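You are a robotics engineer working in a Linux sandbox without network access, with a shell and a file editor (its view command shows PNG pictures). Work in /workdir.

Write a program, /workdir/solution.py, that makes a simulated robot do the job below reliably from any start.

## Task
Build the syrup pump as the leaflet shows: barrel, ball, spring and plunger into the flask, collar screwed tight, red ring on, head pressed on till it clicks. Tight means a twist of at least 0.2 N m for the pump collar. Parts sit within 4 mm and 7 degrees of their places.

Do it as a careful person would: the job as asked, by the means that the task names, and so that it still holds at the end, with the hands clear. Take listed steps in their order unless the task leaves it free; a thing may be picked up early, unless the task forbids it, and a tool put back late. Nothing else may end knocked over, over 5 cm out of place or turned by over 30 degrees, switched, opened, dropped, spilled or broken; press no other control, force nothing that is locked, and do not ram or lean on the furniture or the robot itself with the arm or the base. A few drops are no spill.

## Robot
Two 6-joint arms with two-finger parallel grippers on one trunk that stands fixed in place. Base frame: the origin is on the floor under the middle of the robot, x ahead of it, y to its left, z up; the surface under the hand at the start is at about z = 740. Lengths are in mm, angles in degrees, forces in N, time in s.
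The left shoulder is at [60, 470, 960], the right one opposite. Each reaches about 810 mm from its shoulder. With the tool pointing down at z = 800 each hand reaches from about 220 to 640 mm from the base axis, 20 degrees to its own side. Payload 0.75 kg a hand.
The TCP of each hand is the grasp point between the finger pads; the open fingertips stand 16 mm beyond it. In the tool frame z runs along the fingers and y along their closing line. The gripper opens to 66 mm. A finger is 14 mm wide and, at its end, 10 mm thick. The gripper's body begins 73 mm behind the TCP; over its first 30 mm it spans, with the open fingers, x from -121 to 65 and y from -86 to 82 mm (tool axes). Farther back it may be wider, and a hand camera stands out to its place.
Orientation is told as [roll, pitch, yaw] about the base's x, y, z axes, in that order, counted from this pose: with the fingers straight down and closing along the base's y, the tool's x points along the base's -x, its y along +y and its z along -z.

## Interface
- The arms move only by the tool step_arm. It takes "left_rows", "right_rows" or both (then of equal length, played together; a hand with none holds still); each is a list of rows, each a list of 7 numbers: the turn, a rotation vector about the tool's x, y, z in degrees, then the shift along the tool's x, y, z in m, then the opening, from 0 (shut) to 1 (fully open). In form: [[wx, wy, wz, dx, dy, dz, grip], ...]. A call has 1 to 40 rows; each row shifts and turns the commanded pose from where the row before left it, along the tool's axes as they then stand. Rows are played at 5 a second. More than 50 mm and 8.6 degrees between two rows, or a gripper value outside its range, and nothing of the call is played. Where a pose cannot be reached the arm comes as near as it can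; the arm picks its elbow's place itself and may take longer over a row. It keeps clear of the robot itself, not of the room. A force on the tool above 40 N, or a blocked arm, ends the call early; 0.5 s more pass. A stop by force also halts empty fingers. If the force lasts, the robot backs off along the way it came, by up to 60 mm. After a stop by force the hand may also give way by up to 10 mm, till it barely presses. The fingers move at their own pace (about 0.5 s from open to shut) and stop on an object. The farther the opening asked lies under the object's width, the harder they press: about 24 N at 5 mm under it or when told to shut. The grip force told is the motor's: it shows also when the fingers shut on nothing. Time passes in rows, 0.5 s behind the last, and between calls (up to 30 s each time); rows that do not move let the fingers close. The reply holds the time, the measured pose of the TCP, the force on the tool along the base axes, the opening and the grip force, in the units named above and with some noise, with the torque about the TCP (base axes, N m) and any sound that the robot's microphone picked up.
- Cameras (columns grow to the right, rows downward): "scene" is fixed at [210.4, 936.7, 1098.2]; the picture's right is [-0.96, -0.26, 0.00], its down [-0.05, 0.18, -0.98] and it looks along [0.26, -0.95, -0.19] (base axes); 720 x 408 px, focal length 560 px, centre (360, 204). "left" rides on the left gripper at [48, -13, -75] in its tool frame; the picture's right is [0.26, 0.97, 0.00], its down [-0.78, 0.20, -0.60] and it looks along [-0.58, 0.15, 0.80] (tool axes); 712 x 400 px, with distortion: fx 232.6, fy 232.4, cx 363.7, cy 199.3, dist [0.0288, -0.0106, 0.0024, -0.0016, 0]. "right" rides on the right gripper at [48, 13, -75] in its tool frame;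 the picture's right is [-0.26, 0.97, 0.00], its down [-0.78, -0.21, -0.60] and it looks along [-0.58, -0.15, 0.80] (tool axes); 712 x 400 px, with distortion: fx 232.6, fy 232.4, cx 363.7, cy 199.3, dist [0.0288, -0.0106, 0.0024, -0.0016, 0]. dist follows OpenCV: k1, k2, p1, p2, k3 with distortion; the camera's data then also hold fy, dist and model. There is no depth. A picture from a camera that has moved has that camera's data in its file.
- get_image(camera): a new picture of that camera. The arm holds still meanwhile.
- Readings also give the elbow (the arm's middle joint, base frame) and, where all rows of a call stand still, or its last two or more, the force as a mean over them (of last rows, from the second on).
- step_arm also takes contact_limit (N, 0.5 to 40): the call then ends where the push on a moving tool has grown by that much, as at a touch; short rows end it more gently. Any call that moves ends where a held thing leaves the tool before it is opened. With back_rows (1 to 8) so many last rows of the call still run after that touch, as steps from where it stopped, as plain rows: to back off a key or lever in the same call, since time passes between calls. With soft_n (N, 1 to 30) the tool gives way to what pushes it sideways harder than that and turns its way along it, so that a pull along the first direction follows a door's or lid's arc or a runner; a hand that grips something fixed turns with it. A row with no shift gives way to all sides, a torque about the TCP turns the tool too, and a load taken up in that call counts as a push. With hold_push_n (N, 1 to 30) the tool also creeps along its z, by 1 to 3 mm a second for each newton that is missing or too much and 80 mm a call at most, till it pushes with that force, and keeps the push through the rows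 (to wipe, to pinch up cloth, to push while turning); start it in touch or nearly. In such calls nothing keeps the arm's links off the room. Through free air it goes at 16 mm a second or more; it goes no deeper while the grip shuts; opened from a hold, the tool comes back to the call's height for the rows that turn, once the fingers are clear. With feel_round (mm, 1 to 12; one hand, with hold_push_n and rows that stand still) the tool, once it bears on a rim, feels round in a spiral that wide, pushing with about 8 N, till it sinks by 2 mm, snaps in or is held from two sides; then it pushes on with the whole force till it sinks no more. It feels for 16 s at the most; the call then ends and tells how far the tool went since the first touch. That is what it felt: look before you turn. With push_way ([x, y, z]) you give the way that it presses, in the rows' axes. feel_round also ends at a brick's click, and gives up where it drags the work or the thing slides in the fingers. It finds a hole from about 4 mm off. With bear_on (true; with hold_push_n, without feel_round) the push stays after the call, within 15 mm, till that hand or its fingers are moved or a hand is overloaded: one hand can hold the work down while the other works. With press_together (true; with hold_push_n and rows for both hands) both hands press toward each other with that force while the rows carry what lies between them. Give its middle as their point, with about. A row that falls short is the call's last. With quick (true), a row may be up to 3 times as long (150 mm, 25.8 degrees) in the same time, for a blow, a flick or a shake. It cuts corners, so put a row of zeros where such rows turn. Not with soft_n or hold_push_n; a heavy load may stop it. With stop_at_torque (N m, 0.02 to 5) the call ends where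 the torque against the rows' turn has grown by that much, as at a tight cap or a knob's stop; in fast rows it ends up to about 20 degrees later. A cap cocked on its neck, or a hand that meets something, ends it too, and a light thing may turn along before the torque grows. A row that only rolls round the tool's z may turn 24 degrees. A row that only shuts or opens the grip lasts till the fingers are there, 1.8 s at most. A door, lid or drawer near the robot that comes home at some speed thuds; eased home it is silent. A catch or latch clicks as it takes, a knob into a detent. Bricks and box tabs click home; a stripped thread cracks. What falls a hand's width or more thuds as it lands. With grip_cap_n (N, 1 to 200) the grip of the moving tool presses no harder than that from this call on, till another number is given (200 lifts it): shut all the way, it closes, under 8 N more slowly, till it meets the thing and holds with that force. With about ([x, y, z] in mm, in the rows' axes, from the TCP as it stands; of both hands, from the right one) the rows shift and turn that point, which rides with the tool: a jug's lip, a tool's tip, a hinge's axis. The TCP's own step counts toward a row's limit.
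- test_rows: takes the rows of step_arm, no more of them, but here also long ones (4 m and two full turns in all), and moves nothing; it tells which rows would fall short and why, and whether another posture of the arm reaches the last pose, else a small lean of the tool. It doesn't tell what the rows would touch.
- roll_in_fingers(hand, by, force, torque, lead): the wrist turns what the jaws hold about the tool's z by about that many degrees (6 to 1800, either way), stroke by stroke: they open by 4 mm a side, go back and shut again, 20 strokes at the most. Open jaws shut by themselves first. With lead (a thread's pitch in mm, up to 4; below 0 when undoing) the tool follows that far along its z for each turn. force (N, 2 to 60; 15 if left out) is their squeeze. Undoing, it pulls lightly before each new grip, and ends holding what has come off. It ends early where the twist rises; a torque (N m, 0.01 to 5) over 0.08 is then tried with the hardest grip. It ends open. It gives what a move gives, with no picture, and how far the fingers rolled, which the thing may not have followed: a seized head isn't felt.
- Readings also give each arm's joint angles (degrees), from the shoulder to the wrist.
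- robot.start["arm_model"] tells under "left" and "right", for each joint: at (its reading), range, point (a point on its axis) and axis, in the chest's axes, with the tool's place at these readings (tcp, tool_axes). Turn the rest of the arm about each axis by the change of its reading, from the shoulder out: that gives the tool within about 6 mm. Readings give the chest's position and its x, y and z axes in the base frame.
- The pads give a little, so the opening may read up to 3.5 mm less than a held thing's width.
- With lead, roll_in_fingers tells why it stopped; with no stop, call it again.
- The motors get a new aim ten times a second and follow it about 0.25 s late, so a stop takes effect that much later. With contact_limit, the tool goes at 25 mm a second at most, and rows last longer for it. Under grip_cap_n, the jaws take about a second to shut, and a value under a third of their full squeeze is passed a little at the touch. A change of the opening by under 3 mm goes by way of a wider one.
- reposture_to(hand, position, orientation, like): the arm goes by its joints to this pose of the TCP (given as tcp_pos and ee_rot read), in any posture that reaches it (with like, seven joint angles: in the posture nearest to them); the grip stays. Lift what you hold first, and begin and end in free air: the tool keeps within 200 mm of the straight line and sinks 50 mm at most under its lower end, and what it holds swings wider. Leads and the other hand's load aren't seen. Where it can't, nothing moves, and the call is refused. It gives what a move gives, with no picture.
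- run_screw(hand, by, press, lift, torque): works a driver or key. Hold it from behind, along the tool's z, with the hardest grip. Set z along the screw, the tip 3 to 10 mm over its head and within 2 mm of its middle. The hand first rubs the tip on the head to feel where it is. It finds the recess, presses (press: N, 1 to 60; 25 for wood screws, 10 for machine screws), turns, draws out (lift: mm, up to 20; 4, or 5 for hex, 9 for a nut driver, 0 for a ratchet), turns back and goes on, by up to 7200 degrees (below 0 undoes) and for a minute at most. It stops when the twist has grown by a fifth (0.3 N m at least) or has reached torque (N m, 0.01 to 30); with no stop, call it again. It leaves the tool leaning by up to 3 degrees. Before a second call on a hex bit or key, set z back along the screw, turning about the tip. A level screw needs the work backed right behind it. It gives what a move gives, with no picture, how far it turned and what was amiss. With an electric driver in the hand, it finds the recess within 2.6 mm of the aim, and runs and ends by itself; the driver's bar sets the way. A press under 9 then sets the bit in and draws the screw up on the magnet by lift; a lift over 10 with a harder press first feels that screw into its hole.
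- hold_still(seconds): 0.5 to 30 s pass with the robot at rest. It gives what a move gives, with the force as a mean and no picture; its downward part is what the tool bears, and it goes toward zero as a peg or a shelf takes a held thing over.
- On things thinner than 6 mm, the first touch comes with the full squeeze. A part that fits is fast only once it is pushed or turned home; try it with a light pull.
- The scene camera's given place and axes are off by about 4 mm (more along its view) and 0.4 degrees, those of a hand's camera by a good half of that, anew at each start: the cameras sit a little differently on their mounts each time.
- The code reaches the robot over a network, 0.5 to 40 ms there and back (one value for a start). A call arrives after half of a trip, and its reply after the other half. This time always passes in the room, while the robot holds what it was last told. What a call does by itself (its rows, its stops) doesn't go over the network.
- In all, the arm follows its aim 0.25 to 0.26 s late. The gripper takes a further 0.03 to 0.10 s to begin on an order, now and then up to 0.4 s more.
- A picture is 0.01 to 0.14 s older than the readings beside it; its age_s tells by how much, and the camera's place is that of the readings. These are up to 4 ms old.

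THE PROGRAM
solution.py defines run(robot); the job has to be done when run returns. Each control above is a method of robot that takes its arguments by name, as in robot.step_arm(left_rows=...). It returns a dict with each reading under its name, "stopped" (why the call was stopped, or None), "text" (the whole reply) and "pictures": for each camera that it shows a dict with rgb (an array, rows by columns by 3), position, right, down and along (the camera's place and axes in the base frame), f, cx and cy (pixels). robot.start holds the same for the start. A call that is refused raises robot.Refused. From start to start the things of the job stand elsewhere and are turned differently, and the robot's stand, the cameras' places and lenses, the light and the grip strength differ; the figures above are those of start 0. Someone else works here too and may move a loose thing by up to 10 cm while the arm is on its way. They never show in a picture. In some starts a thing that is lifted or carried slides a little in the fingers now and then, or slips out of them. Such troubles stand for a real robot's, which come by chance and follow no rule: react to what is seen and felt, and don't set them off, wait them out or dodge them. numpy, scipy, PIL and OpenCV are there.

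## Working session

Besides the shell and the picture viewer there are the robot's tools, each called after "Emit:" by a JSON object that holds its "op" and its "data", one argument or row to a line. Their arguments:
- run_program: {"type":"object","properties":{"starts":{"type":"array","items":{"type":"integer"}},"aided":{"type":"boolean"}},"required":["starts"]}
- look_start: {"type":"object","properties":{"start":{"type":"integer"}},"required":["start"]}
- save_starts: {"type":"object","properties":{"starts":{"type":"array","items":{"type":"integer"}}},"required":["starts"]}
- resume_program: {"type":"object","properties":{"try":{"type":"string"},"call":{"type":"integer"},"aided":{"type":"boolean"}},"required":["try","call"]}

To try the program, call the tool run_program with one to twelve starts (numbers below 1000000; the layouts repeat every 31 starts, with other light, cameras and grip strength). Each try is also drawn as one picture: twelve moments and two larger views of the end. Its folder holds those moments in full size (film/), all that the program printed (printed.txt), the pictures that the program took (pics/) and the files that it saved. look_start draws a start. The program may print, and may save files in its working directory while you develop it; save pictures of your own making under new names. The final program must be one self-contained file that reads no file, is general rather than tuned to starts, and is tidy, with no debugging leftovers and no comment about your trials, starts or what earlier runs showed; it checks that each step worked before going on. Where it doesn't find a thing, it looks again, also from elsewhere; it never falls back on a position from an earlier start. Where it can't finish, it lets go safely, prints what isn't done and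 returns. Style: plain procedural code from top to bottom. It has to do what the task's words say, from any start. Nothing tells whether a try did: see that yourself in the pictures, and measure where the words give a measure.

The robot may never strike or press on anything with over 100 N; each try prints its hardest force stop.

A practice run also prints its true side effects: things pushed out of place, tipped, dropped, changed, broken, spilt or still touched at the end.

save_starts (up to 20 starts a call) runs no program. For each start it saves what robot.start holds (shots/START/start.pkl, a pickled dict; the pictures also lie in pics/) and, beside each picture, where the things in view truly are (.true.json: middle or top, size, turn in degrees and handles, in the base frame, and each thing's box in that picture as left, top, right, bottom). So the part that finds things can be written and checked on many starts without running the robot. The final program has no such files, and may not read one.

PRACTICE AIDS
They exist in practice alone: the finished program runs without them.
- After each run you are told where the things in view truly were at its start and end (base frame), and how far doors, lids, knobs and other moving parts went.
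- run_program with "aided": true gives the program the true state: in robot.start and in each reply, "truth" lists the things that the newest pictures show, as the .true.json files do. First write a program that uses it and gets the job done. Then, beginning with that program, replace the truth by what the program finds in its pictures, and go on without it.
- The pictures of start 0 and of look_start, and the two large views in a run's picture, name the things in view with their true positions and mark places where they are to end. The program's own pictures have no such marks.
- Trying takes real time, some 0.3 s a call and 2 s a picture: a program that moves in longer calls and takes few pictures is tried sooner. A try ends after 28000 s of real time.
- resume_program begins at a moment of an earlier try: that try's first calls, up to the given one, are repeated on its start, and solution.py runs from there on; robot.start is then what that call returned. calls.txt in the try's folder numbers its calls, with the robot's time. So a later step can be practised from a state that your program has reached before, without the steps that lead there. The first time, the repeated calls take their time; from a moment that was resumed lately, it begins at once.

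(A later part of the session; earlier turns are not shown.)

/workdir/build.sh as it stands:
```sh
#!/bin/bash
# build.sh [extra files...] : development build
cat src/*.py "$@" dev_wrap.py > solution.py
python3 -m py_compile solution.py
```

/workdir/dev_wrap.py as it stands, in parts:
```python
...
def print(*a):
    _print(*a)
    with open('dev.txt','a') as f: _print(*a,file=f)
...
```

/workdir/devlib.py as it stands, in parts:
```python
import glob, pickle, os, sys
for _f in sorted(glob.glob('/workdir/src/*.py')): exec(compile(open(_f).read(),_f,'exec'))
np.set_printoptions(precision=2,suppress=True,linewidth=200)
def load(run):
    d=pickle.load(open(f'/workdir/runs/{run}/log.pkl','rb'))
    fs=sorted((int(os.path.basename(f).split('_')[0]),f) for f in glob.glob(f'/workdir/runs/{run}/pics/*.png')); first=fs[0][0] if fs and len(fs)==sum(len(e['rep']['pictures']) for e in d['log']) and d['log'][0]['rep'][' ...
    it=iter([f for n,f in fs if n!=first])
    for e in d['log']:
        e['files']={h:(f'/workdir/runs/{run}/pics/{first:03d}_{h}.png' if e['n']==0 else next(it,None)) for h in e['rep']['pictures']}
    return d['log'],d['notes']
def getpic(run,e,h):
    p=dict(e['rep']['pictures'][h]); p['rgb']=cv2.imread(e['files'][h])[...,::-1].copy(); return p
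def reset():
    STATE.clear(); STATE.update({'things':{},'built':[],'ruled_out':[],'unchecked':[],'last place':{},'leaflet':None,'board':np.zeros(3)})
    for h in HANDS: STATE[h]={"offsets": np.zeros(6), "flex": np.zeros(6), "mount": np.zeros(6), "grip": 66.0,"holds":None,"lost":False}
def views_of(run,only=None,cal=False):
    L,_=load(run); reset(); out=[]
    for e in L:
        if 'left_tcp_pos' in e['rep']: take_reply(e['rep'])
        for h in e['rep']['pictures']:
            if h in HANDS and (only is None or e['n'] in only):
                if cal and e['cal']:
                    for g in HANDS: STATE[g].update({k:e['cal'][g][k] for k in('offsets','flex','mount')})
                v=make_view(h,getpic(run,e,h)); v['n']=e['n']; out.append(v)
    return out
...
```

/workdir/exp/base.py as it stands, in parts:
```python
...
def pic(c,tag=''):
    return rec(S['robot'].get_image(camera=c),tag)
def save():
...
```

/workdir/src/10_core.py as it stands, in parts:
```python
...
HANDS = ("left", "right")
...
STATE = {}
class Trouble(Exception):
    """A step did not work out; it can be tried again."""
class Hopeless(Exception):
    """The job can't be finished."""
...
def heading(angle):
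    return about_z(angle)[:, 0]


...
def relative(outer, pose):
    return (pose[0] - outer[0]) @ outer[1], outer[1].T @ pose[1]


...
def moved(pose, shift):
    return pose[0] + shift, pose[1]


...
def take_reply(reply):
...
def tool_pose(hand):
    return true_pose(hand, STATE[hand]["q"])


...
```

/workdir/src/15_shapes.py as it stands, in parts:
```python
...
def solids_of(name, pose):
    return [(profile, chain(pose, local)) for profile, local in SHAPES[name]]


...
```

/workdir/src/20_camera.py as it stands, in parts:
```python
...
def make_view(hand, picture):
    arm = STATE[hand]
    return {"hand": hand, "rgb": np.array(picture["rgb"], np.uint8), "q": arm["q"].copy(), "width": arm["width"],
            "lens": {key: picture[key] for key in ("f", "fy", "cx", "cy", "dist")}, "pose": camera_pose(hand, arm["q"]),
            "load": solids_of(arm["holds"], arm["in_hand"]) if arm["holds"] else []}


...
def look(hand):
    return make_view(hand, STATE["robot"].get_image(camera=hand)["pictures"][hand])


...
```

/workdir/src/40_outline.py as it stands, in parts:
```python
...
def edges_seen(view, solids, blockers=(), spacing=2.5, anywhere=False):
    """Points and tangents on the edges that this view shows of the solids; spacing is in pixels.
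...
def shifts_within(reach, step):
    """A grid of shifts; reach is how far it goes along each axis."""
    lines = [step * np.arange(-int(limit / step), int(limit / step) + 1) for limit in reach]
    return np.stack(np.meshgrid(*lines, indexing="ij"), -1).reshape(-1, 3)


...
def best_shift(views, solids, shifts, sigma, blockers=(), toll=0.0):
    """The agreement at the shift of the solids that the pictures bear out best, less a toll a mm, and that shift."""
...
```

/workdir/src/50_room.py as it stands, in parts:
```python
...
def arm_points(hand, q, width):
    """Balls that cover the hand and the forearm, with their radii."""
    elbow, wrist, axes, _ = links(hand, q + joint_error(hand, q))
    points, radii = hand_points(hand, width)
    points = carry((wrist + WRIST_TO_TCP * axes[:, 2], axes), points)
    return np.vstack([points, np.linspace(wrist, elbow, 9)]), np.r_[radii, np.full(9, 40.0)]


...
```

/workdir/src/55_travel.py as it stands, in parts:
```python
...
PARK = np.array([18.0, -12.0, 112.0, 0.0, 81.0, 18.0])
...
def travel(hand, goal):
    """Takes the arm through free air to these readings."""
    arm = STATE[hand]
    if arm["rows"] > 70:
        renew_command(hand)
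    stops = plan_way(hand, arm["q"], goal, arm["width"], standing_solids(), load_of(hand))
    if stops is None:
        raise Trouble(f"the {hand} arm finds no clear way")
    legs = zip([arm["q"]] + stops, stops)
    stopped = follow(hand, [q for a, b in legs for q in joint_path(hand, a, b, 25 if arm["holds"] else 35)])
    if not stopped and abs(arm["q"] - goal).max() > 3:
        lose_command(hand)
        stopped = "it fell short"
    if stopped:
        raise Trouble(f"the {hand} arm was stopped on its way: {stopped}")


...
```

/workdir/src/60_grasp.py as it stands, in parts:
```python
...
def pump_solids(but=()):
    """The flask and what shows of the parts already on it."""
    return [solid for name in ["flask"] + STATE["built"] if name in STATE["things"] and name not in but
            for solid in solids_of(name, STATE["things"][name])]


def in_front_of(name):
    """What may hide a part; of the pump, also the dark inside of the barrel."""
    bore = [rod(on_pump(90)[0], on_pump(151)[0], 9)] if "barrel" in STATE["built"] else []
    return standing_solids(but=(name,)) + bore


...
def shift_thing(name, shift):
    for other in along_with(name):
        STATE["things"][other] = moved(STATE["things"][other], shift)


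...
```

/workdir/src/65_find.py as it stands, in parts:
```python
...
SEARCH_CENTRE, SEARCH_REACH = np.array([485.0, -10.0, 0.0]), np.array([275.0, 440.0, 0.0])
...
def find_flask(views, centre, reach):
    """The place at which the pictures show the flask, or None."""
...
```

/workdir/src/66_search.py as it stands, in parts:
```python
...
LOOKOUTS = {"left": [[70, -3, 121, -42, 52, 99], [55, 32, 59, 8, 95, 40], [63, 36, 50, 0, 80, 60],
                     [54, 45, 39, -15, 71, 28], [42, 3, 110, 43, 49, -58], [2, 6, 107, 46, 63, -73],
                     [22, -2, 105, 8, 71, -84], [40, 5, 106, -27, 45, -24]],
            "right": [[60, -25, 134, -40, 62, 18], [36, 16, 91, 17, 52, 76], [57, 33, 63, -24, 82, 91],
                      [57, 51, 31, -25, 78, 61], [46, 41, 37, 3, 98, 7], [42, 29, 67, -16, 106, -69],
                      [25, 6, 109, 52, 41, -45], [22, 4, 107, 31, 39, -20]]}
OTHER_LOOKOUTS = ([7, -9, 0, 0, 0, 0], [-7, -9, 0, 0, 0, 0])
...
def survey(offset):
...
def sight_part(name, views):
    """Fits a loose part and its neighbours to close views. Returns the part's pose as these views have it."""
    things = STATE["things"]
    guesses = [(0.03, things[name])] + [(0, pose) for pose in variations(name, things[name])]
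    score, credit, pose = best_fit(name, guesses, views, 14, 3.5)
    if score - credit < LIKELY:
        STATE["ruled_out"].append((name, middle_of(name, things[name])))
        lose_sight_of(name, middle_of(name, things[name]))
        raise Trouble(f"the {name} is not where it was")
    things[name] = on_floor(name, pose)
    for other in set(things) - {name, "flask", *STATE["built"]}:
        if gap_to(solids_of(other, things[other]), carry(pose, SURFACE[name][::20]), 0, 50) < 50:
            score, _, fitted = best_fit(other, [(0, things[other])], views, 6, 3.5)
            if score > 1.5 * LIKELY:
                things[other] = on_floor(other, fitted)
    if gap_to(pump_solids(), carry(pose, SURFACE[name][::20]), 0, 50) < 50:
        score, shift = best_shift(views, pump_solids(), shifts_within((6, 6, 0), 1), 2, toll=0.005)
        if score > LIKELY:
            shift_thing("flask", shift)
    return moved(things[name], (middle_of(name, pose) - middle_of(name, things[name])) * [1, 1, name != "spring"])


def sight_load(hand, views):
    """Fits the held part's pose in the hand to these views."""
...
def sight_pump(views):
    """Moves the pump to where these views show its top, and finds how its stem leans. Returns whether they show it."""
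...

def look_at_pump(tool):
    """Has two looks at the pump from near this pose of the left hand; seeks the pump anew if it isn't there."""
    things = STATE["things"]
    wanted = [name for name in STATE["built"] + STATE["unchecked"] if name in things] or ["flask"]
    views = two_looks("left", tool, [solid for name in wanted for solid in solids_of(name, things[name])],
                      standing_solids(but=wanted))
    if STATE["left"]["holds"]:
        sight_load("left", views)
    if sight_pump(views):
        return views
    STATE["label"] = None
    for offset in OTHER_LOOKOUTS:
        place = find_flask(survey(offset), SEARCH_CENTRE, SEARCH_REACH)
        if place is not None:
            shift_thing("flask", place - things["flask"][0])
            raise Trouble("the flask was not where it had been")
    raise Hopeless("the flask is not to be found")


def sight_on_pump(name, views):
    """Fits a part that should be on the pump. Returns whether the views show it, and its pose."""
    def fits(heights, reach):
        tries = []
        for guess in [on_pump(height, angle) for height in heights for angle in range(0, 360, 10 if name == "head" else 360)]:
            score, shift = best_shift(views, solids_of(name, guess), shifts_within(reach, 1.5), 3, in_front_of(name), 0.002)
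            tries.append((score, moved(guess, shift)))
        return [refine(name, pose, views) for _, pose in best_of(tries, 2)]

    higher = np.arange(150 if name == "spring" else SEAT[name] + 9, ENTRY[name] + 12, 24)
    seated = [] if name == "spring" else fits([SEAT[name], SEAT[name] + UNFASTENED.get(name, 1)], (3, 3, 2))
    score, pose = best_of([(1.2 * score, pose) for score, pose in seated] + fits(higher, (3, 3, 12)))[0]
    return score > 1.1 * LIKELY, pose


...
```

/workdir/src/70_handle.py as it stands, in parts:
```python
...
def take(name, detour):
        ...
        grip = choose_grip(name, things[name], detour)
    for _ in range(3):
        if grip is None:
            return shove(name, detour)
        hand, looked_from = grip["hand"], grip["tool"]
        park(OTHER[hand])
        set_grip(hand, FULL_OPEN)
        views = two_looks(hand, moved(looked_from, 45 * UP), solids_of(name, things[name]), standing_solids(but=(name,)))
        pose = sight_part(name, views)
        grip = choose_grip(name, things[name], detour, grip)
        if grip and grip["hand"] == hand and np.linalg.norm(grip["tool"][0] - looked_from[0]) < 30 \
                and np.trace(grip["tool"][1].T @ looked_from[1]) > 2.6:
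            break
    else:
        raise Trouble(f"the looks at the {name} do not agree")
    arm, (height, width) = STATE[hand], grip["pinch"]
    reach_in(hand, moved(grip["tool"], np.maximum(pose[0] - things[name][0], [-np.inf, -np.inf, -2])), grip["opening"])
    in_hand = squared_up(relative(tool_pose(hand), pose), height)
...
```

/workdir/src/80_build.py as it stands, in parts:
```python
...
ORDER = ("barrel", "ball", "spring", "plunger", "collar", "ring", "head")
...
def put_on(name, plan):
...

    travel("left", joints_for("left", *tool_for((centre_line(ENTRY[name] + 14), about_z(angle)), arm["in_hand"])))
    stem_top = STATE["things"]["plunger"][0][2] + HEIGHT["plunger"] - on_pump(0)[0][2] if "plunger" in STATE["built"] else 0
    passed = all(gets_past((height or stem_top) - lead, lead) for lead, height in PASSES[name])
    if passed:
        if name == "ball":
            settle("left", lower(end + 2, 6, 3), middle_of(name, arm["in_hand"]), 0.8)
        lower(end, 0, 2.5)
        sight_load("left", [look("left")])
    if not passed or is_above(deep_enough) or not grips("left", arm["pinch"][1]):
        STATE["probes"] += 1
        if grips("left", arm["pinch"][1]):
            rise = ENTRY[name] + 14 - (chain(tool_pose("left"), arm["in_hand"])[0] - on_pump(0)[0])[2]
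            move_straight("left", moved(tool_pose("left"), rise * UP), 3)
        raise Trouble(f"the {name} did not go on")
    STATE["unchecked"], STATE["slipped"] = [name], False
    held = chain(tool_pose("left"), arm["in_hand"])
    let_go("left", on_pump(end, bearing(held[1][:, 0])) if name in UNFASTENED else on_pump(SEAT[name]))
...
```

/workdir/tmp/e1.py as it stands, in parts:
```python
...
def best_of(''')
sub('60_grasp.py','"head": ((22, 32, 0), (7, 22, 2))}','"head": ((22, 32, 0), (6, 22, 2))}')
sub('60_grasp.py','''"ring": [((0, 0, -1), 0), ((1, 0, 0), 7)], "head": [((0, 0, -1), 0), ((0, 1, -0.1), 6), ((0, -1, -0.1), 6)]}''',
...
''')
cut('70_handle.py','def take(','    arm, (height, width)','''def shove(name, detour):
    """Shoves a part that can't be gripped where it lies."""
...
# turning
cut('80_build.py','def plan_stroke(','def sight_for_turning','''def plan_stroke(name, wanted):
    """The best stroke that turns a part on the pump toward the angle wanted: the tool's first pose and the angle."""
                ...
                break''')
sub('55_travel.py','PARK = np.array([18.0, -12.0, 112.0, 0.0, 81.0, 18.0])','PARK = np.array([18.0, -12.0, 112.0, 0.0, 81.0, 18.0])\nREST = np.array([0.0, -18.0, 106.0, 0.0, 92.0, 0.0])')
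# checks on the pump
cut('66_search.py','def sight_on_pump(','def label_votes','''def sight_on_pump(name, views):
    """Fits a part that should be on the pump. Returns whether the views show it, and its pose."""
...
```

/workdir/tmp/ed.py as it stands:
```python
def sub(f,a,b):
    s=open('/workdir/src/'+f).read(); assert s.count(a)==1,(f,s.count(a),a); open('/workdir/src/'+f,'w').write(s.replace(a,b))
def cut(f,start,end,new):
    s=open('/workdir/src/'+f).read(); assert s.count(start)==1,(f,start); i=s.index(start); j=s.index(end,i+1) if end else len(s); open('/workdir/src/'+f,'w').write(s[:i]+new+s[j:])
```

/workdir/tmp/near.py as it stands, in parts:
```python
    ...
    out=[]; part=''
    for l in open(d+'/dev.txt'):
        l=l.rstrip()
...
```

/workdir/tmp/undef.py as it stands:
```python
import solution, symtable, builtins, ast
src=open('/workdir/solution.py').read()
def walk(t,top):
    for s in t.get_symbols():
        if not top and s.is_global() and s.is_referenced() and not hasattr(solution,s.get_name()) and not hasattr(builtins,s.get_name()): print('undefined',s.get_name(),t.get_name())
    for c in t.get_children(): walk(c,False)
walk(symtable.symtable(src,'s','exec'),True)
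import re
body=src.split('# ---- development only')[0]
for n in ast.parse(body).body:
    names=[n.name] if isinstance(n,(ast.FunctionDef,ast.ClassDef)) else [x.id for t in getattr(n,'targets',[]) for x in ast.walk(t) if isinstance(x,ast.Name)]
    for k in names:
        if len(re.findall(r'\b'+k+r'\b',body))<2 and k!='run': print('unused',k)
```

```bash
cd /workdir && cat > tmp/gone.py <<'EOF'
import sys; sys.path.insert(0,'/workdir')
from devlib import *
rng=np.random.default_rng(0); rows=[]
for d in sorted(glob.glob('/workdir/runs/034_*'))[::2]+['/workdir/runs/033_start92','/workdir/runs/033_start121']:
    run=os.path.basename(d); D=pickle.load(open(d+'/log.pkl','rb')); L,N=load(run)
    tags={}
    for tag,n,pose,solids in N: tags.setdefault(n,(tag,solids))
    for n,(tag,solids) in tags.items():
        if tag.split()[0] not in('part','load','pump'): continue
        later=[s for s in D['snaps'] if s[0]>=n]; prev=[s for s in D['snaps'] if s[0]<n]
        s=later[0] if later and later[0][0]-n<=3 and later[0][1].split()[0] in('pump','sight') else prev[-1]
        STATE.clear(); STATE.update(s[2]); e=L[n]; h=e['kw']['camera']
        take_reply([x for x in L[:n] if 'left_tcp_pos' in x['rep']][-1]['rep'])
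        v=make_view(h,getpic(run,e,h))
        if tag.startswith('load'):
            tp=tool_pose(h); v['load']=[(p,relative(tp,f)) for p,f in solids]
        else: v['load']=[]
        tr=[t for x in L[:n+1] for t in x['rep'].get('truth') or [] if 'flask' in t['name']][-1]['centre']
        off=np.linalg.norm(STATE['things']['flask'][0][:2]-tr[:2])
        out=[]
        for k in range(2):
            sh=np.zeros(3) if k==0 else rng.uniform(50,100)*heading(rng.uniform(0,360))
            S=[(p,moved(f,sh)) for p,f in pump_solids()]
            cnt=len(edges_seen(v,S,(),5)[0]); sc=best_shift([v],S,shifts_within((8,8,0),2),2.5)[0] if cnt>5 else 0
            out+=[cnt,sc]
        rows.append((run,n,tag,s[1],off,*out))
pickle.dump(rows,open('/workdir/tmp/gone.pkl','wb'))
EOF
time ./py tmp/gone.py; cat > tmp/gone2.py <<'EOF'
import pickle,numpy as np
R=pickle.load(open('/workdir/tmp/gone.pkl','rb')); print(len(R))
for lo,hi in((6,30),(30,60),(60,100),(100,150),(150,999)):
    P=[r[6] for r in R if lo<=r[5]<hi and r[4]<20]; Q=[r[8] for r in R if lo<=r[7]<hi and r[4]<20]
    print(lo,hi,len(P),np.percentile(P,[0,2,10,50]).round(2) if P else '',len(Q),np.percentile(Q,[50,80,90,98]).round(2) if Q else '')
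for r in R:
    if r[4]>20 or (r[5]>60 and r[6]<.2): print(r[:4],'%.0f'%r[4],r[5],'%.2f'%r[6])
EOF
python3 tmp/gone2.py
```

```text
531
6 30 58 [0.04 0.05 0.1  0.22] 89 [0.03 0.05 0.09 0.18]
30 60 34 [0.17 0.19 0.21 0.31] 56 [0.03 0.06 0.08 0.13]
60 100 44 [0.2  0.2  0.21 0.26] 76 [0.03 0.06 0.07 0.08]
100 150 100 [0.2  0.21 0.24 0.29] 91 [0.02 0.05 0.06 0.08]
150 999 151 [0.09 0.12 0.15 0.21] 41 [0.02 0.04 0.05 0.08]
('034_start124', 198, 'load plunger', 'pump') 6 89 0.20
('034_start124', 270, 'pump', 'pump') 4 176 0.18
('034_start124', 273, 'pump', 'pump') 4 193 0.15
('034_start124', 276, 'pump', 'pump') 5 151 0.19
('034_start124', 278, 'pump', 'pump') 5 212 0.15
('034_start124', 324, 'pump', 'pump') 6 150 0.16
('034_start124', 326, 'pump', 'pump') 6 212 0.17
('034_start124', 372, 'pump', 'pump') 5 150 0.18
('034_start124', 374, 'pump', 'pump') 5 218 0.18
('034_start124', 399, 'pump', 'pump') 5 170 0.17
('034_start126', 237, 'pump', 'pump') 6 199 0.15
('034_start126', 239, 'pump', 'pump') 6 162 0.15
('034_start126', 242, 'pump', 'pump') 6 163 0.13
('034_start126', 245, 'pump', 'pump') 6 200 0.18
('034_start126', 289, 'pump', 'pump') 5 163 0.14
('034_start126', 291, 'pump', 'pump') 5 201 0.17
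('034_start126', 335, 'pump', 'pump') 4 168 0.12
('034_start126', 337, 'pump', 'pump') 4 200 0.17
('034_start126', 363, 'pump', 'pump') 3 167 0.12
('034_start126', 365, 'pump', 'pump') 3 199 0.17
('034_start126', 424, 'pump', 'pump') 4 167 0.19
('034_start129', 281, 'pump', 'pump') 9 160 0.18
('034_start129', 283, 'pump', 'pump') 9 197 0.15
('034_start129', 286, 'pump', 'pump') 7 194 0.19
('034_start129', 288, 'pump', 'pump') 7 165 0.15
('034_start129', 333, 'pump', 'pump') 7 194 0.19
('034_start129', 335, 'pump', 'pump') 7 166 0.15
('034_start129', 380, 'pump', 'pump') 7 193 0.18
('034_start129', 382, 'pump', 'pump') 7 168 0.15
('034_start129', 406, 'pump', 'pump') 6 198 0.18
('034_start129', 408, 'pump', 'pump') 6 168 0.15
('034_start129', 523, 'pump', 'pump') 7 172 0.18
('034_start132', 256, 'pump', 'pump') 5 201 0.16
('034_start132', 258, 'pump', 'pump') 5 162 0.17
('034_start132', 261, 'pump', 'pump') 5 173 0.13
('034_start132', 263, 'pump', 'pump') 5 194 0.18
('034_start132', 308, 'pump', 'pump') 4 170 0.16
('034_start132', 310, 'pump', 'pump') 4 195 0.17
('034_start132', 355, 'pump', 'pump') 4 174 0.16
('034_start132', 357, 'pump', 'pump') 4 196 0.17
('034_start132', 378, 'pump', 'pump') 4 155 0.15
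('034_start132', 380, 'pump', 'pump') 4 200 0.16
('034_start135', 270, 'pump', 'pump') 7 185 0.13
('034_start135', 272, 'pump', 'pump') 7 150 0.09
('034_start135', 275, 'pump', 'pump') 7 167 0.14
('034_start135', 278, 'pump', 'pump') 7 201 0.16
('034_start135', 323, 'pump', 'pump') 7 171 0.14
('034_start135', 325, 'pump', 'pump') 7 196 0.17
('034_start135', 370, 'pump', 'pump') 7 170 0.15
('034_start135', 372, 'pump', 'pump') 7 193 0.16
('034_start135', 394, 'pump', 'pump') 7 158 0.15
('034_start135', 396, 'pump', 'pump') 7 195 0.16
('034_start135', 504, 'pump', 'pump') 7 163 0.19
('034_start137', 233, 'pump', 'pump') 9 201 0.15
('034_start137', 235, 'pump', 'pump') 9 167 0.12
('034_start137', 238, 'pump', 'pump') 8 165 0.16
('034_start137', 241, 'pump', 'pump') 8 196 0.19
('034_start137', 285, 'pump', 'pump') 7 168 0.19
('034_start137', 287, 'pump', 'pump') 7 200 0.18
('034_start137', 331, 'pump', 'pump') 7 166 0.14
('034_start137', 333, 'pump', 'pump') 7 194 0.19
('034_start137', 357, 'pump', 'pump') 7 166 0.16
('034_start137', 359, 'pump', 'pump') 7 198 0.17
('033_start92', 53, 'part barrel', 'sight barrel') 86 74 0.04
('033_start92', 55, 'part barrel', 'sight barrel') 86 43 0.03
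('033_start92', 62, 'load barrel', 'sight barrel') 86 31 0.01
('033_start92', 65, 'load barrel', 'down') 86 19 0.00
('033_start92', 73, 'part barrel', 'sight barrel') 86 46 0.00
('033_start92', 75, 'part barrel', 'sight barrel') 86 35 0.09
('033_start92', 86, 'load barrel', 'sight barrel') 86 54 0.01
('033_start121', 75, 'part barrel', 'sight barrel') 89 0 0.00
('033_start121', 77, 'part barrel', 'sight barrel') 89 13 -0.01
('033_start121', 85, 'load barrel', 'sight barrel') 89 16 0.05
('033_start121', 106, 'part barrel', 'sight barrel') 89 18 0.03
('033_start121', 109, 'part barrel', 'sight barrel') 89 18 -0.01
('033_start121', 118, 'load barrel', 'sight barrel') 89 30 0.03
('033_start121', 124, 'load barrel', 'pump') 89 109 0.07
('033_start121', 121, 'pump', 'pump') 89 94 0.06
('033_start121', 358, 'pump', 'pump') 6 191 0.13
('033_start121', 360, 'pump', 'pump') 6 170 0.19
('033_start121', 363, 'pump', 'pump') 5 165 0.14
('033_start121', 365, 'pump', 'pump') 5 200 0.19
('033_start121', 409, 'pump', 'pump') 6 166 0.15
('033_start121', 411, 'pump', 'pump') 6 198 0.19
('033_start121', 455, 'pump', 'pump') 6 157 0.16
('033_start121', 457, 'pump', 'pump') 6 195 0.18
('033_start121', 484, 'pump', 'pump') 6 157 0.16
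('033_start121', 486, 'pump', 'pump') 6 193 0.18
real	0m26.458s
user	0m22.457s
sys	0m3.692s
```

```bash
cd /workdir && cat > tmp/gone3.py <<'EOF'
import sys; sys.path.insert(0,'/workdir')
from devlib import *
import re
rng=np.random.default_rng(0); rows=[]
for d in sorted(glob.glob('/workdir/runs/034_*')+glob.glob('/workdir/runs/033_*')):
    run=os.path.basename(d); D=pickle.load(open(d+'/log.pkl','rb')); L,N=load(run); txt=open(d+'/dev.txt').read()
    loads={n:s for tag,n,p,s in N if tag.startswith('load')}; pumps={n:s for tag,n,p,s in N if tag=='pump'}
    ns=sorted(pumps); letgo={int(m[1]):m[2] for m in re.finditer(r'\[(\d+) \d+s\] let go (\w+)',txt)}
    for n in sorted(set(ns[1::2])|set(letgo)):
        if L[n]['name']!='get_image': continue
        s=[s for s in D['snaps'] if s[0]<=n and s[1]=='pump'][-1]; STATE.clear(); STATE.update(s[2]); e=L[n]; h='left'
        P=pumps[s[0]]; shift_thing('flask',P[0][1][0]-STATE['things']['flask'][0])
        take_reply([x for x in L[:n] if 'left_tcp_pos' in x['rep']][-1]['rep']); v=make_view(h,getpic(run,e,h))
        if n in loads: v['load']=[(p,relative(tool_pose(h),f)) for p,f in loads[n]]
        out=[]
        for k in range(2):
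            sh=np.zeros(3) if k==0 else rng.uniform(50,100)*heading(rng.uniform(0,360))
            S=[(p,moved(f,sh)) for p,f in pump_solids()]; loose=[x for m in STATE['unchecked'] for x in solids_of(m,moved(STATE['things'][m],sh))]
            out+=[len(edges_seen(v,S,loose,5)[0]),best_shift([v],S,shifts_within((8,8,0),2),2.5,loose)[0]]
            top=S[1:] or S
            out+=[best_shift([v],top,shifts_within((2,2,0),1),1.2,loose+S[:len(S)>1])[0]]
        rows.append((run,n,letgo.get(n,'look'),*out))
for k in ('look',)+ORDER:
    A=np.array([r[3:] for r in rows if r[2]==k]); print(k,len(A),'count',A[:,0].min(),'all',np.sort(A[:,1])[:4],'top',np.sort(A[:,2])[:4],np.median(A[:,2]).round(2),'neg all',np.percentile(A[:,4],[50,90]),'neg top',np.percentile(A[:,5],[50,90]))
EOF
time ./py tmp/gone3.py
```

```text
look 415 count 52.0 all [0.07 0.18 0.2  0.21] top [0.08 0.19 0.21 0.22] 0.45 neg all [0.03 0.07] neg top [0.   0.06]
barrel 23 count 6.0 all [0.03 0.05 0.08 0.08] top [0.08 0.16 0.17 0.19] 0.35 neg all [0.05 0.13] neg top [0.04 0.1 ]
ball 23 count 92.0 all [0.23 0.25 0.25 0.25] top [0.25 0.28 0.28 0.29] 0.33 neg all [0.02 0.1 ] neg top [0.   0.03]
spring 23 count 83.0 all [0.21 0.23 0.24 0.24] top [0.17 0.2  0.2  0.2 ] 0.25 neg all [0.02 0.06] neg top [0.   0.06]
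plunger 23 count 83.0 all [0.19 0.19 0.21 0.22] top [0.27 0.27 0.29 0.29] 0.35 neg all [0.03 0.05] neg top [0.   0.06]
collar 23 count 59.0 all [0.16 0.18 0.19 0.2 ] top [0.14 0.18 0.21 0.22] 0.29 neg all [0.02 0.05] neg top [0.   0.03]
ring 23 count 59.0 all [0.23 0.24 0.24 0.25] top [0.31 0.33 0.34 0.37] 0.41 neg all [0.04 0.08] neg top [0.02 0.09]
head 23 count 70.0 all [0.31 0.32 0.32 0.32] top [0.47 0.49 0.49 0.5 ] 0.52 neg all [0.02 0.05] neg top [0.   0.04]
real	0m58.266s
user	0m49.116s
sys	0m8.836s
```

```bash
cd /workdir && cat > tmp/e.py <<'EOF'
from ed import *
sub('66_search.py','''def look_at_pump(tool):''','''def misses_pump(view):
    """Whether the view ought to show the pump and doesn't."""
    return len(edges_seen(view, pump_solids(), (), 5)[0]) > 35 \\
        and best_shift([view], pump_solids(), shifts_within((8, 8, 0), 2), 2.5)[0] < 0.11


def seek_pump():
    """Looks for the flask all over the table; if it has been moved, the step in hand has to begin anew."""
    STATE["label"] = None
    for offset in OTHER_LOOKOUTS:
        place = find_flask(survey(offset), SEARCH_CENTRE, SEARCH_REACH + [30, 60, 0])
        if place is not None:
            shift = place - STATE["things"]["flask"][0]
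            shift_thing("flask", shift)
            if np.linalg.norm(shift) > 12:
                raise Trouble("the flask was not where it had been")
            return
    raise Hopeless("the flask is not to be found")


def look_at_pump(tool):''')
cut('66_search.py','''    if sight_pump(views):
        return views''','''def sight_on_pump''','''    if not sight_pump(views) or misses_pump(views[-1]):
        seek_pump()
        raise Trouble("the pump could not be made out")
    return views


''')
sub('70_handle.py','''        pose = sight_part(name, views)
''','''        if misses_pump(views[-1]):
            seek_pump()
        pose = sight_part(name, views)
''')
sub('80_build.py','''        sight_load("left", [look("left")])
    if not passed''','''        view = look("left")
        sight_load("left", [view])
        passed = STATE["probes"] > 1 or not misses_pump(view)
    if not passed''')
sub('55_travel.py','''abs(arm["q"] - goal).max() > 3:
        lose''','''abs(arm["q"] - goal).max() > 4.5:
        lose''')
EOF
cd tmp && python3 e.py; cd ..; cat > tmp/lk.py <<'EOF'
import sys; sys.path.insert(0,'/workdir')
from devlib import *
reset()
for h in HANDS:
  for off in (0,)+OTHER_LOOKOUTS:
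    o=[]
    for q in np.add(LOOKOUTS[h],off,dtype=float):
        p,r=arm_points(h,q,0); k=(p[:,2]-r).argmin(); o.append(tuple((p[k]-[0,0,r[k]]).round().astype(int).tolist()))
    print(h,o)
p,r=arm_points('left',PARK,66); print((p[:,2]-r).min())
EOF
./py tmp/lk.py; echo "print(sorted((r[3],round(r[4],2)) for r in rows if r[2]=='barrel'))" >> tmp/gone3.py; sed -i 's/set(ns\[1::2\])|set(letgo)/[n for n in letgo if letgo[n]=="barrel"]/; s/for k in (.look.,)+ORDER/for k in ("barrel",)/' tmp/gone3.py; ./py tmp/gone3.py
```

```text
left [(285, 167, 941), (317, 57, 964), (313, -39, 976), (472, -19, 967), (310, 103, 967), (458, 324, 966), (386, 317, 979), (452, 236, 960)]
left [(247, 144, 998), (262, 35, 1040), (246, -57, 1065), (410, -51, 1067), (260, 80, 1035), (432, 278, 1029), (358, 282, 1035), (417, 194, 1031)]
left [(320, 198, 998), (361, 97, 1040), (368, 3, 1065), (526, 49, 1067), (348, 140, 1035), (467, 373, 1029), (395, 359, 1035), (473, 288, 1031)]
right [(290, -313, 983), (439, -135, 947), (408, -80, 946), (475, 14, 955), (430, -75, 993), (410, -232, 968), (438, -174, 970), (469, -232, 972)]
right [(266, -292, 1022), (392, -94, 1026), (356, -44, 1027), (410, 55, 1054), (372, -42, 1077), (375, -196, 1033), (393, -134, 1043), (431, -188, 1045)]
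right [(303, -347, 1022), (473, -186, 1026), (450, -128, 1027), (527, -46, 1054), (466, -131, 1077), (432, -280, 1033), (465, -224, 1043), (488, -286, 1045)]
996.7395461243249
barrel 23 count 6.0 all [0.03 0.05 0.08 0.08] top [0.08 0.16 0.17 0.19] 0.35 neg all [0.04 0.08] neg top [0.02 0.08]
[(6, np.float64(0.05)), (10, np.float64(0.03)), (10, np.float64(0.09)), (11, np.float64(0.08)), (13, np.float64(0.08)), (28, np.float64(0.16)), (29, np.float64(0.23)), (30, np.float64(0.21)), (30, np.float64(0.23)), (33, np.float64(0.17)), (33, np.float64(0.2)), (38, np.float64(0.27)), (38, np.float64(0.28)), (38, np.float64(0.28)), (39, np.float64(0.21)), (39, np.float64(0.22)), (39, np.float64(0.22)), (39, np.float64(0.25)), (40, np.float64(0.21)), (40, np.float64(0.25)), (40, np.float64(0.31)), (42, np.float64(0.28)), (43, np.float64(0.2))]
```

```bash
cd /workdir && cat > tmp/e.py <<'EOF'
from ed import *
sub('66_search.py','''    return len(edges_seen(view, pump_solids(), (), 5)[0]) > 35 \\
        and best_shift([view], pump_solids(), shifts_within((8, 8, 0), 2), 2.5)[0] < 0.11''',
'''    return len(edges_seen(view, pump_solids(), unchecked_solids(), 5)[0]) > 35 \\
        and best_shift([view], pump_solids(), shifts_within((8, 8, 0), 2), 2.5, unchecked_solids())[0] < 0.11''')
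sub('66_search.py','''    things = STATE["things"]
    loose = [solid for name in STATE["unchecked"] for solid in solids_of(name, things[name])]
''','''    things, loose = STATE["things"], unchecked_solids()
''')
sub('60_grasp.py','''def in_front_of(name):''','''def unchecked_solids():
    """The part that has been let go on the pump and is still to be looked at."""
    return [solid for name in STATE["unchecked"] for solid in solids_of(name, STATE["things"][name])]


def in_front_of(name):''')
EOF
cd tmp && python3 e.py; cd ..; ./build.sh; ./py tmp/undef.py
```

```text
(no output)
```

Emit:
{"op": "run_program", "data": {
  "starts": [92,121,140,142,143,144,147,148,149,153,154,155],
  "aided": true
}}

```text
start 92: the program ran to its end; ended at 805 s after 556 calls; force stops 0; side effects: none; picture: runs/035_start92/film.png
truly, at the start (base frame, mm): syrup flask middle [513.0, 212.0, 815.0], turned 180.0 degrees; pump barrel middle [485.0, 113.0, 752.0], turned 108.0 degrees; valve ball middle [495.0, -84.0, 754.0], turned 9.0 degrees; pump spring middle [465.0, -185.0, 763.0], turned -40.0 degrees; pump plunger middle [630.0, -80.0, 785.0], turned -90.0 degrees; portion ring middle [592.0, 222.0, 746.0], turned -125.0 degrees; pump collar middle [514.0, -9.0, 758.0], turned 108.0 degrees; pump head middle [491.0, -266.0, 754.0], turned 86.0 degrees; pump parts board middle [525.0, -85.0, 766.0], turned -90.0 degrees
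truly, at the end (base frame, mm): syrup flask middle [513.0, 212.0, 815.0], turned 179.0 degrees; pump plunger middle [513.0, 213.0, 906.0], turned 23.0 degrees; portion ring middle [512.0, 213.0, 903.0], turned 41.0 degrees; pump collar middle [513.0, 212.0, 886.0], turned 109.0 degrees; pump head middle [514.0, 233.0, 945.0], turned 180.0 degrees
the barrel is in place
something is in the way of the left hand
the ball is in place
the spring is in place
the plunger is in place
the collar is in place
the ring is in place
the head is in place

start 121: the program ran to its end; ended at 732 s after 492 calls; force stops 0; side effects: none; picture: runs/035_start121/film.png
truly, at the start (base frame, mm): syrup flask middle [347.0, 151.0, 815.0], turned -157.0 degrees; pump barrel middle [383.0, -204.0, 760.0], turned 144.0 degrees; valve ball middle [335.0, -107.0, 754.0], turned -100.0 degrees; pump spring middle [486.0, -175.0, 763.0], turned -39.0 degrees; pump plunger middle [480.0, -130.0, 785.0], turned -90.0 degrees; portion ring middle [360.0, 35.0, 746.0], turned -18.0 degrees; pump collar middle [485.0, 115.0, 750.0], turned 116.0 degrees; pump head middle [402.0, -40.0, 762.0], turned 28.0 degrees; pump parts board middle [375.0, -135.0, 766.0], turned -90.0 degrees; pump leaflet middle [663.0, 197.0, 873.0], turned -92.0 degrees
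truly, at the end (base frame, mm): syrup flask middle [346.0, 151.0, 815.0], turned -158.0 degrees; pump plunger middle [346.0, 152.0, 906.0], turned 111.0 degrees; portion ring middle [346.0, 152.0, 903.0], turned -3.0 degrees; pump collar middle [346.0, 151.0, 886.0], turned 112.0 degrees; pump head middle [339.0, 170.0, 946.0], turned -158.0 degrees; scrap tray middle [435.0, 710.0, 755.0], turned -90.0 degrees
the barrel is in place
the ball is in place
the right arm was stopped on its way: stopped in row 19 (right hand): the held thing left the tool; the commanded pose is now the measured one
the spring has slipped out of the fingers
the spring is in place
the plunger is in place
the collar is in place
the ring is in place
the head is in place

start 140: the program ran to its end; ended at 764 s after 520 calls; force stops 0; side effects: none; picture: runs/035_start140/film.png
truly, at the start (base frame, mm): syrup flask middle [403.0, 142.0, 815.0], turned -151.0 degrees; pump barrel middle [559.0, -286.0, 752.0], turned 150.0 degrees; valve ball middle [359.0, -107.0, 754.0], turned -61.0 degrees; pump spring middle [414.0, -177.0, 763.0], turned 38.0 degrees; pump plunger middle [480.0, -180.0, 785.0], turned -90.0 degrees; portion ring middle [301.0, -68.0, 754.0], turned 51.0 degrees; pump collar middle [311.0, -180.0, 758.0], turned -34.0 degrees; pump head middle [471.0, -7.0, 754.0], turned 82.0 degrees; pump parts board middle [375.0, -185.0, 766.0], turned -90.0 degrees; pump leaflet middle [668.0, 75.0, 873.0], turned -90.0 degrees
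truly, at the end (base frame, mm): syrup flask middle [402.0, 143.0, 815.0], turned -151.0 degrees; pump plunger middle [402.0, 143.0, 906.0], turned 56.0 degrees; portion ring middle [402.0, 143.0, 903.0], turned 74.0 degrees; pump collar middle [402.0, 143.0, 886.0], turned -55.0 degrees; pump head middle [392.0, 160.0, 945.0], turned -152.0 degrees; pump parts board middle [375.0, -185.0, 766.0], turned -90.0 degrees
the barrel is in place
the ball is in place
the spring is in place
the plunger is in place
the collar is in place
the ring is in place
the head is in place

start 142: the program ran to its end; ended at 779 s after 521 calls; force stops 0; side effects: none; picture: runs/035_start142/film.png
truly, at the start (base frame, mm): syrup flask middle [466.0, 270.0, 815.0], turned 148.0 degrees; pump barrel middle [481.0, 24.0, 760.0], turned -5.0 degrees; valve ball middle [524.0, -197.0, 754.0], turned -38.0 degrees; pump spring middle [373.0, -131.0, 763.0], turned -50.0 degrees; pump plunger middle [530.0, -80.0, 785.0], turned -90.0 degrees; portion ring middle [454.0, 168.0, 746.0], turned -2.0 degrees; pump collar middle [472.0, -99.0, 758.0], turned -99.0 degrees; pump head middle [472.0, -281.0, 754.0], turned 107.0 degrees; pump parts board middle [425.0, -85.0, 766.0], turned -90.0 degrees
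truly, at the end (base frame, mm): syrup flask middle [466.0, 270.0, 815.0], turned 148.0 degrees; pump plunger middle [466.0, 270.0, 906.0], turned -126.0 degrees; portion ring middle [466.0, 270.0, 903.0], turned 33.0 degrees; pump collar middle [466.0, 270.0, 886.0], turned -50.0 degrees; pump head middle [478.0, 286.0, 945.0], turned 148.0 degrees
the barrel is in place
the ball is in place
the spring is in place
the plunger is in place
the collar is in place
the ring is in place
the head is in place

start 143: the program ran to its end; ended at 875 s after 596 calls; force stops 0; side effects: none; picture: runs/035_start143/film.png
truly, at the start (base frame, mm): syrup flask middle [404.0, 99.0, 815.0], turned 3.0 degrees; pump barrel middle [477.0, -53.0, 760.0], turned 70.0 degrees; valve ball middle [370.0, -193.0, 754.0], turned 81.0 degrees; pump spring middle [305.0, -353.0, 755.0], turned 38.0 degrees; pump plunger middle [480.0, -180.0, 785.0], turned -90.0 degrees; portion ring middle [307.0, 91.0, 746.0], turned -116.0 degrees; pump collar middle [307.0, -6.0, 750.0], turned 99.0 degrees; pump head middle [367.0, -259.0, 762.0], turned 94.0 degrees; pump parts board middle [375.0, -185.0, 766.0], turned -90.0 degrees; pump leaflet middle [661.0, 54.0, 873.0], turned -91.0 degrees
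truly, at the end (base frame, mm): syrup flask middle [403.0, 99.0, 815.0], turned 2.0 degrees; pump plunger middle [402.0, 99.0, 906.0], turned 115.0 degrees; portion ring middle [402.0, 98.0, 903.0], turned 154.0 degrees; pump collar middle [403.0, 99.0, 886.0], turned 118.0 degrees; pump head middle [403.0, 78.0, 944.0], turned 2.0 degrees; scrap tray middle [435.0, 660.0, 755.0], turned -90.0 degrees; pump parts board middle [375.0, -185.0, 766.0], turned -90.0 degrees
the barrel is in place
the ball is in place
the spring is in place
the plunger is in place
the collar is in place
the ring is in place
the head is in place

start 144: the program ran to its end; ended at 805 s after 556 calls; force stops 0; side effects: none; picture: runs/035_start144/film.png
truly, at the start (base frame, mm): syrup flask middle [357.0, 158.0, 815.0], turned -34.0 degrees; pump barrel middle [477.0, -185.0, 760.0], turned 16.0 degrees; valve ball middle [458.0, -308.0, 746.0], turned 66.0 degrees; pump spring middle [302.0, -264.0, 763.0], turned 122.0 degrees; pump plunger middle [530.0, -130.0, 785.0], turned -90.0 degrees; portion ring middle [455.0, 92.0, 746.0], turned -49.0 degrees; pump collar middle [623.0, -123.0, 750.0], turned 83.0 degrees; pump head middle [515.0, -52.0, 762.0], turned -121.0 degrees; pump parts board middle [425.0, -135.0, 766.0], turned -90.0 degrees; pump leaflet middle [699.0, 135.0, 873.0], turned -90.0 degrees
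truly, at the end (base frame, mm): syrup flask middle [356.0, 158.0, 815.0], turned -34.0 degrees; pump plunger middle [355.0, 158.0, 906.0], turned 19.0 degrees; portion ring middle [355.0, 158.0, 903.0], turned -86.0 degrees; pump collar middle [356.0, 158.0, 886.0], turned 165.0 degrees; pump head middle [343.0, 141.0, 944.0], turned -35.0 degrees; scrap tray middle [485.0, 710.0, 755.0], turned -90.0 degrees
the barrel is in place
the ball is in place
the spring is in place
the plunger is in place
the collar is in place
the ring is in place
the head is in place

start 147: the program ran to its end; ended at 835 s after 550 calls; force stops 0; side effects: none; picture: runs/035_start147/film.png
truly, at the start (base frame, mm): syrup flask middle [381.0, 134.0, 815.0], turned 107.0 degrees; pump barrel middle [626.0, -60.0, 752.0], turned 45.0 degrees; valve ball middle [301.0, -205.0, 754.0], turned -46.0 degrees; pump spring middle [506.0, -61.0, 763.0], turned 85.0 degrees; pump plunger middle [521.0, -97.0, 785.0], turned -88.0 degrees; portion ring middle [509.0, 148.0, 746.0], turned -75.0 degrees; pump collar middle [540.0, 30.0, 758.0], turned 133.0 degrees; pump head middle [542.0, -205.0, 762.0], turned -30.0 degrees; pump parts board middle [416.0, -105.0, 766.0], turned -88.0 degrees
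truly, at the end (base frame, mm): syrup flask middle [381.0, 134.0, 815.0], turned 106.0 degrees; pump plunger middle [382.0, 134.0, 906.0], turned 27.0 degrees; portion ring middle [381.0, 135.0, 903.0], turned -84.0 degrees; pump collar middle [381.0, 134.0, 886.0], turned 119.0 degrees; pump head middle [401.0, 140.0, 944.0], turned 107.0 degrees
the barrel is in place
the ball is in place
the spring is in place
the plunger is in place
the collar is in place
the ring is in place
the head is in place

start 148: the program ran to its end; ended at 794 s after 536 calls; force stops 0; side effects: none; picture: runs/035_start148/film.png
truly, at the start (base frame, mm): syrup flask middle [350.0, 299.0, 815.0], turned 158.0 degrees; pump barrel middle [563.0, -46.0, 754.0], turned 64.0 degrees; valve ball middle [307.0, -143.0, 754.0], turned 6.0 degrees; pump spring middle [523.0, 40.0, 763.0], turned 142.0 degrees; pump plunger middle [480.0, -30.0, 785.0], turned -90.0 degrees; portion ring middle [427.0, 182.0, 746.0], turned 119.0 degrees; pump collar middle [509.0, -139.0, 758.0], turned -104.0 degrees; pump head middle [389.0, -40.0, 762.0], turned 95.0 degrees; pump leaflet middle [604.0, 326.0, 873.0], turned -90.0 degrees; pump parts board middle [375.0, -35.0, 766.0], turned -90.0 degrees
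truly, at the end (base frame, mm): syrup flask middle [273.0, 319.0, 815.0], turned 156.0 degrees; pump plunger middle [272.0, 319.0, 906.0], turned -13.0 degrees; portion ring middle [272.0, 319.0, 903.0], turned 136.0 degrees; pump collar middle [273.0, 319.0, 886.0], turned -4.0 degrees; pump head middle [280.0, 338.0, 945.0], turned 156.0 degrees; pump leaflet middle [604.0, 326.0, 873.0], turned -90.0 degrees
the flask was not where it had been
the barrel is in place
the ball is in place
the spring is in place
the plunger is in place
the collar is in place
the ring is in place
the head is in place

start 149: the program ran to its end; ended at 729 s after 497 calls; force stops 0; side effects: none; picture: runs/035_start149/film.png
truly, at the start (base frame, mm): syrup flask middle [555.0, 287.0, 815.0], turned -52.0 degrees; pump barrel middle [575.0, -140.0, 760.0], turned 22.0 degrees; valve ball middle [381.0, 4.0, 754.0], turned 118.0 degrees; pump spring middle [423.0, -44.0, 763.0], turned 96.0 degrees; pump plunger middle [578.0, -28.0, 785.0], turned -87.0 degrees; portion ring middle [455.0, 89.0, 754.0], turned -170.0 degrees; pump collar middle [498.0, -136.0, 758.0], turned -51.0 degrees; pump head middle [549.0, 128.0, 751.0], turned 125.0 degrees; pump parts board middle [473.0, -38.0, 766.0], turned -87.0 degrees
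truly, at the end (base frame, mm): syrup flask middle [554.0, 287.0, 815.0], turned -53.0 degrees; pump plunger middle [553.0, 288.0, 906.0], turned 179.0 degrees; portion ring middle [554.0, 288.0, 903.0], turned -151.0 degrees; pump collar middle [554.0, 287.0, 886.0], turned 8.0 degrees; pump head middle [538.0, 276.0, 945.0], turned -51.0 degrees
the barrel is in place
the ball is in place
the spring is in place
the plunger is in place
the collar is in place
the ring is in place
the head is in place

start 153: the program ran to its end; ended at 742 s after 518 calls; force stops 0; side effects: none; picture: runs/035_start153/film.png
truly, at the start (base frame, mm): syrup flask middle [407.0, 275.0, 815.0], turned -26.0 degrees; pump barrel middle [570.0, 25.0, 760.0], turned -70.0 degrees; valve ball middle [622.0, -158.0, 754.0], turned -101.0 degrees; pump spring middle [303.0, -151.0, 755.0], turned -145.0 degrees; pump plunger middle [587.0, -87.0, 785.0], turned -89.0 degrees; portion ring middle [444.0, 27.0, 754.0], turned 81.0 degrees; pump collar middle [566.0, -193.0, 758.0], turned 137.0 degrees; pump head middle [441.0, 124.0, 754.0], turned -102.0 degrees; pump parts board middle [482.0, -93.0, 766.0], turned -89.0 degrees
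truly, at the end (base frame, mm): syrup flask middle [407.0, 275.0, 815.0], turned -26.0 degrees; pump plunger middle [407.0, 275.0, 906.0], turned 4.0 degrees; portion ring middle [406.0, 276.0, 903.0], turned 103.0 degrees; pump collar middle [407.0, 275.0, 886.0], turned -172.0 degrees; pump head middle [398.0, 257.0, 944.0], turned -26.0 degrees
the barrel is in place
the ball is in place
the spring is in place
the plunger is in place
the collar is in place
the ring is in place
the head is in place

start 154: the program ran to its end; ended at 805 s after 557 calls; force stops 0; side effects: none; picture: runs/035_start154/film.png
truly, at the start (base frame, mm): syrup flask middle [513.0, 212.0, 815.0], turned 180.0 degrees; pump barrel middle [485.0, 113.0, 752.0], turned 108.0 degrees; valve ball middle [495.0, -84.0, 754.0], turned 9.0 degrees; pump spring middle [465.0, -185.0, 763.0], turned -40.0 degrees; pump plunger middle [630.0, -80.0, 785.0], turned -90.0 degrees; portion ring middle [592.0, 222.0, 746.0], turned -125.0 degrees; pump collar middle [514.0, -9.0, 758.0], turned 108.0 degrees; pump head middle [491.0, -266.0, 754.0], turned 86.0 degrees; pump parts board middle [525.0, -85.0, 766.0], turned -90.0 degrees
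truly, at the end (base frame, mm): syrup flask middle [510.0, 212.0, 815.0], turned 175.0 degrees; pump plunger middle [510.0, 213.0, 906.0], turned 49.0 degrees; portion ring middle [509.0, 212.0, 903.0], turned 61.0 degrees; pump collar middle [510.0, 212.0, 886.0], turned 96.0 degrees; pump head middle [512.0, 232.0, 944.0], turned 174.0 degrees
the barrel is in place
the ball is in place
the spring is in place
the plunger is in place
the collar is in place
the ring is in place
the head is in place

start 155: the program ran to its end; ended at 798 s after 537 calls; force stops 0; side effects: none; picture: runs/035_start155/film.png
truly, at the start (base frame, mm): syrup flask middle [575.0, 216.0, 815.0], turned -19.0 degrees; pump barrel middle [454.0, 215.0, 752.0], turned 60.0 degrees; valve ball middle [343.0, 29.0, 754.0], turned -52.0 degrees; pump spring middle [406.0, -182.0, 755.0], turned -76.0 degrees; pump plunger middle [570.0, -10.0, 785.0], turned -88.0 degrees; portion ring middle [386.0, 94.0, 754.0], turned 46.0 degrees; pump collar middle [443.0, -111.0, 758.0], turned -59.0 degrees; pump head middle [573.0, -118.0, 762.0], turned -59.0 degrees; pump parts board middle [466.0, -19.0, 766.0], turned -88.0 degrees
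truly, at the end (base frame, mm): syrup flask middle [574.0, 216.0, 815.0], turned -19.0 degrees; pump plunger middle [574.0, 217.0, 906.0], turned -111.0 degrees; portion ring middle [573.0, 217.0, 903.0], turned 68.0 degrees; pump collar middle [574.0, 216.0, 886.0], turned -22.0 degrees; pump head middle [568.0, 198.0, 945.0], turned -19.0 degrees
the barrel is in place
the ball is in place
the spring is in place
the plunger is in place
the collar is in place
the ring is in place
the head is in place
```

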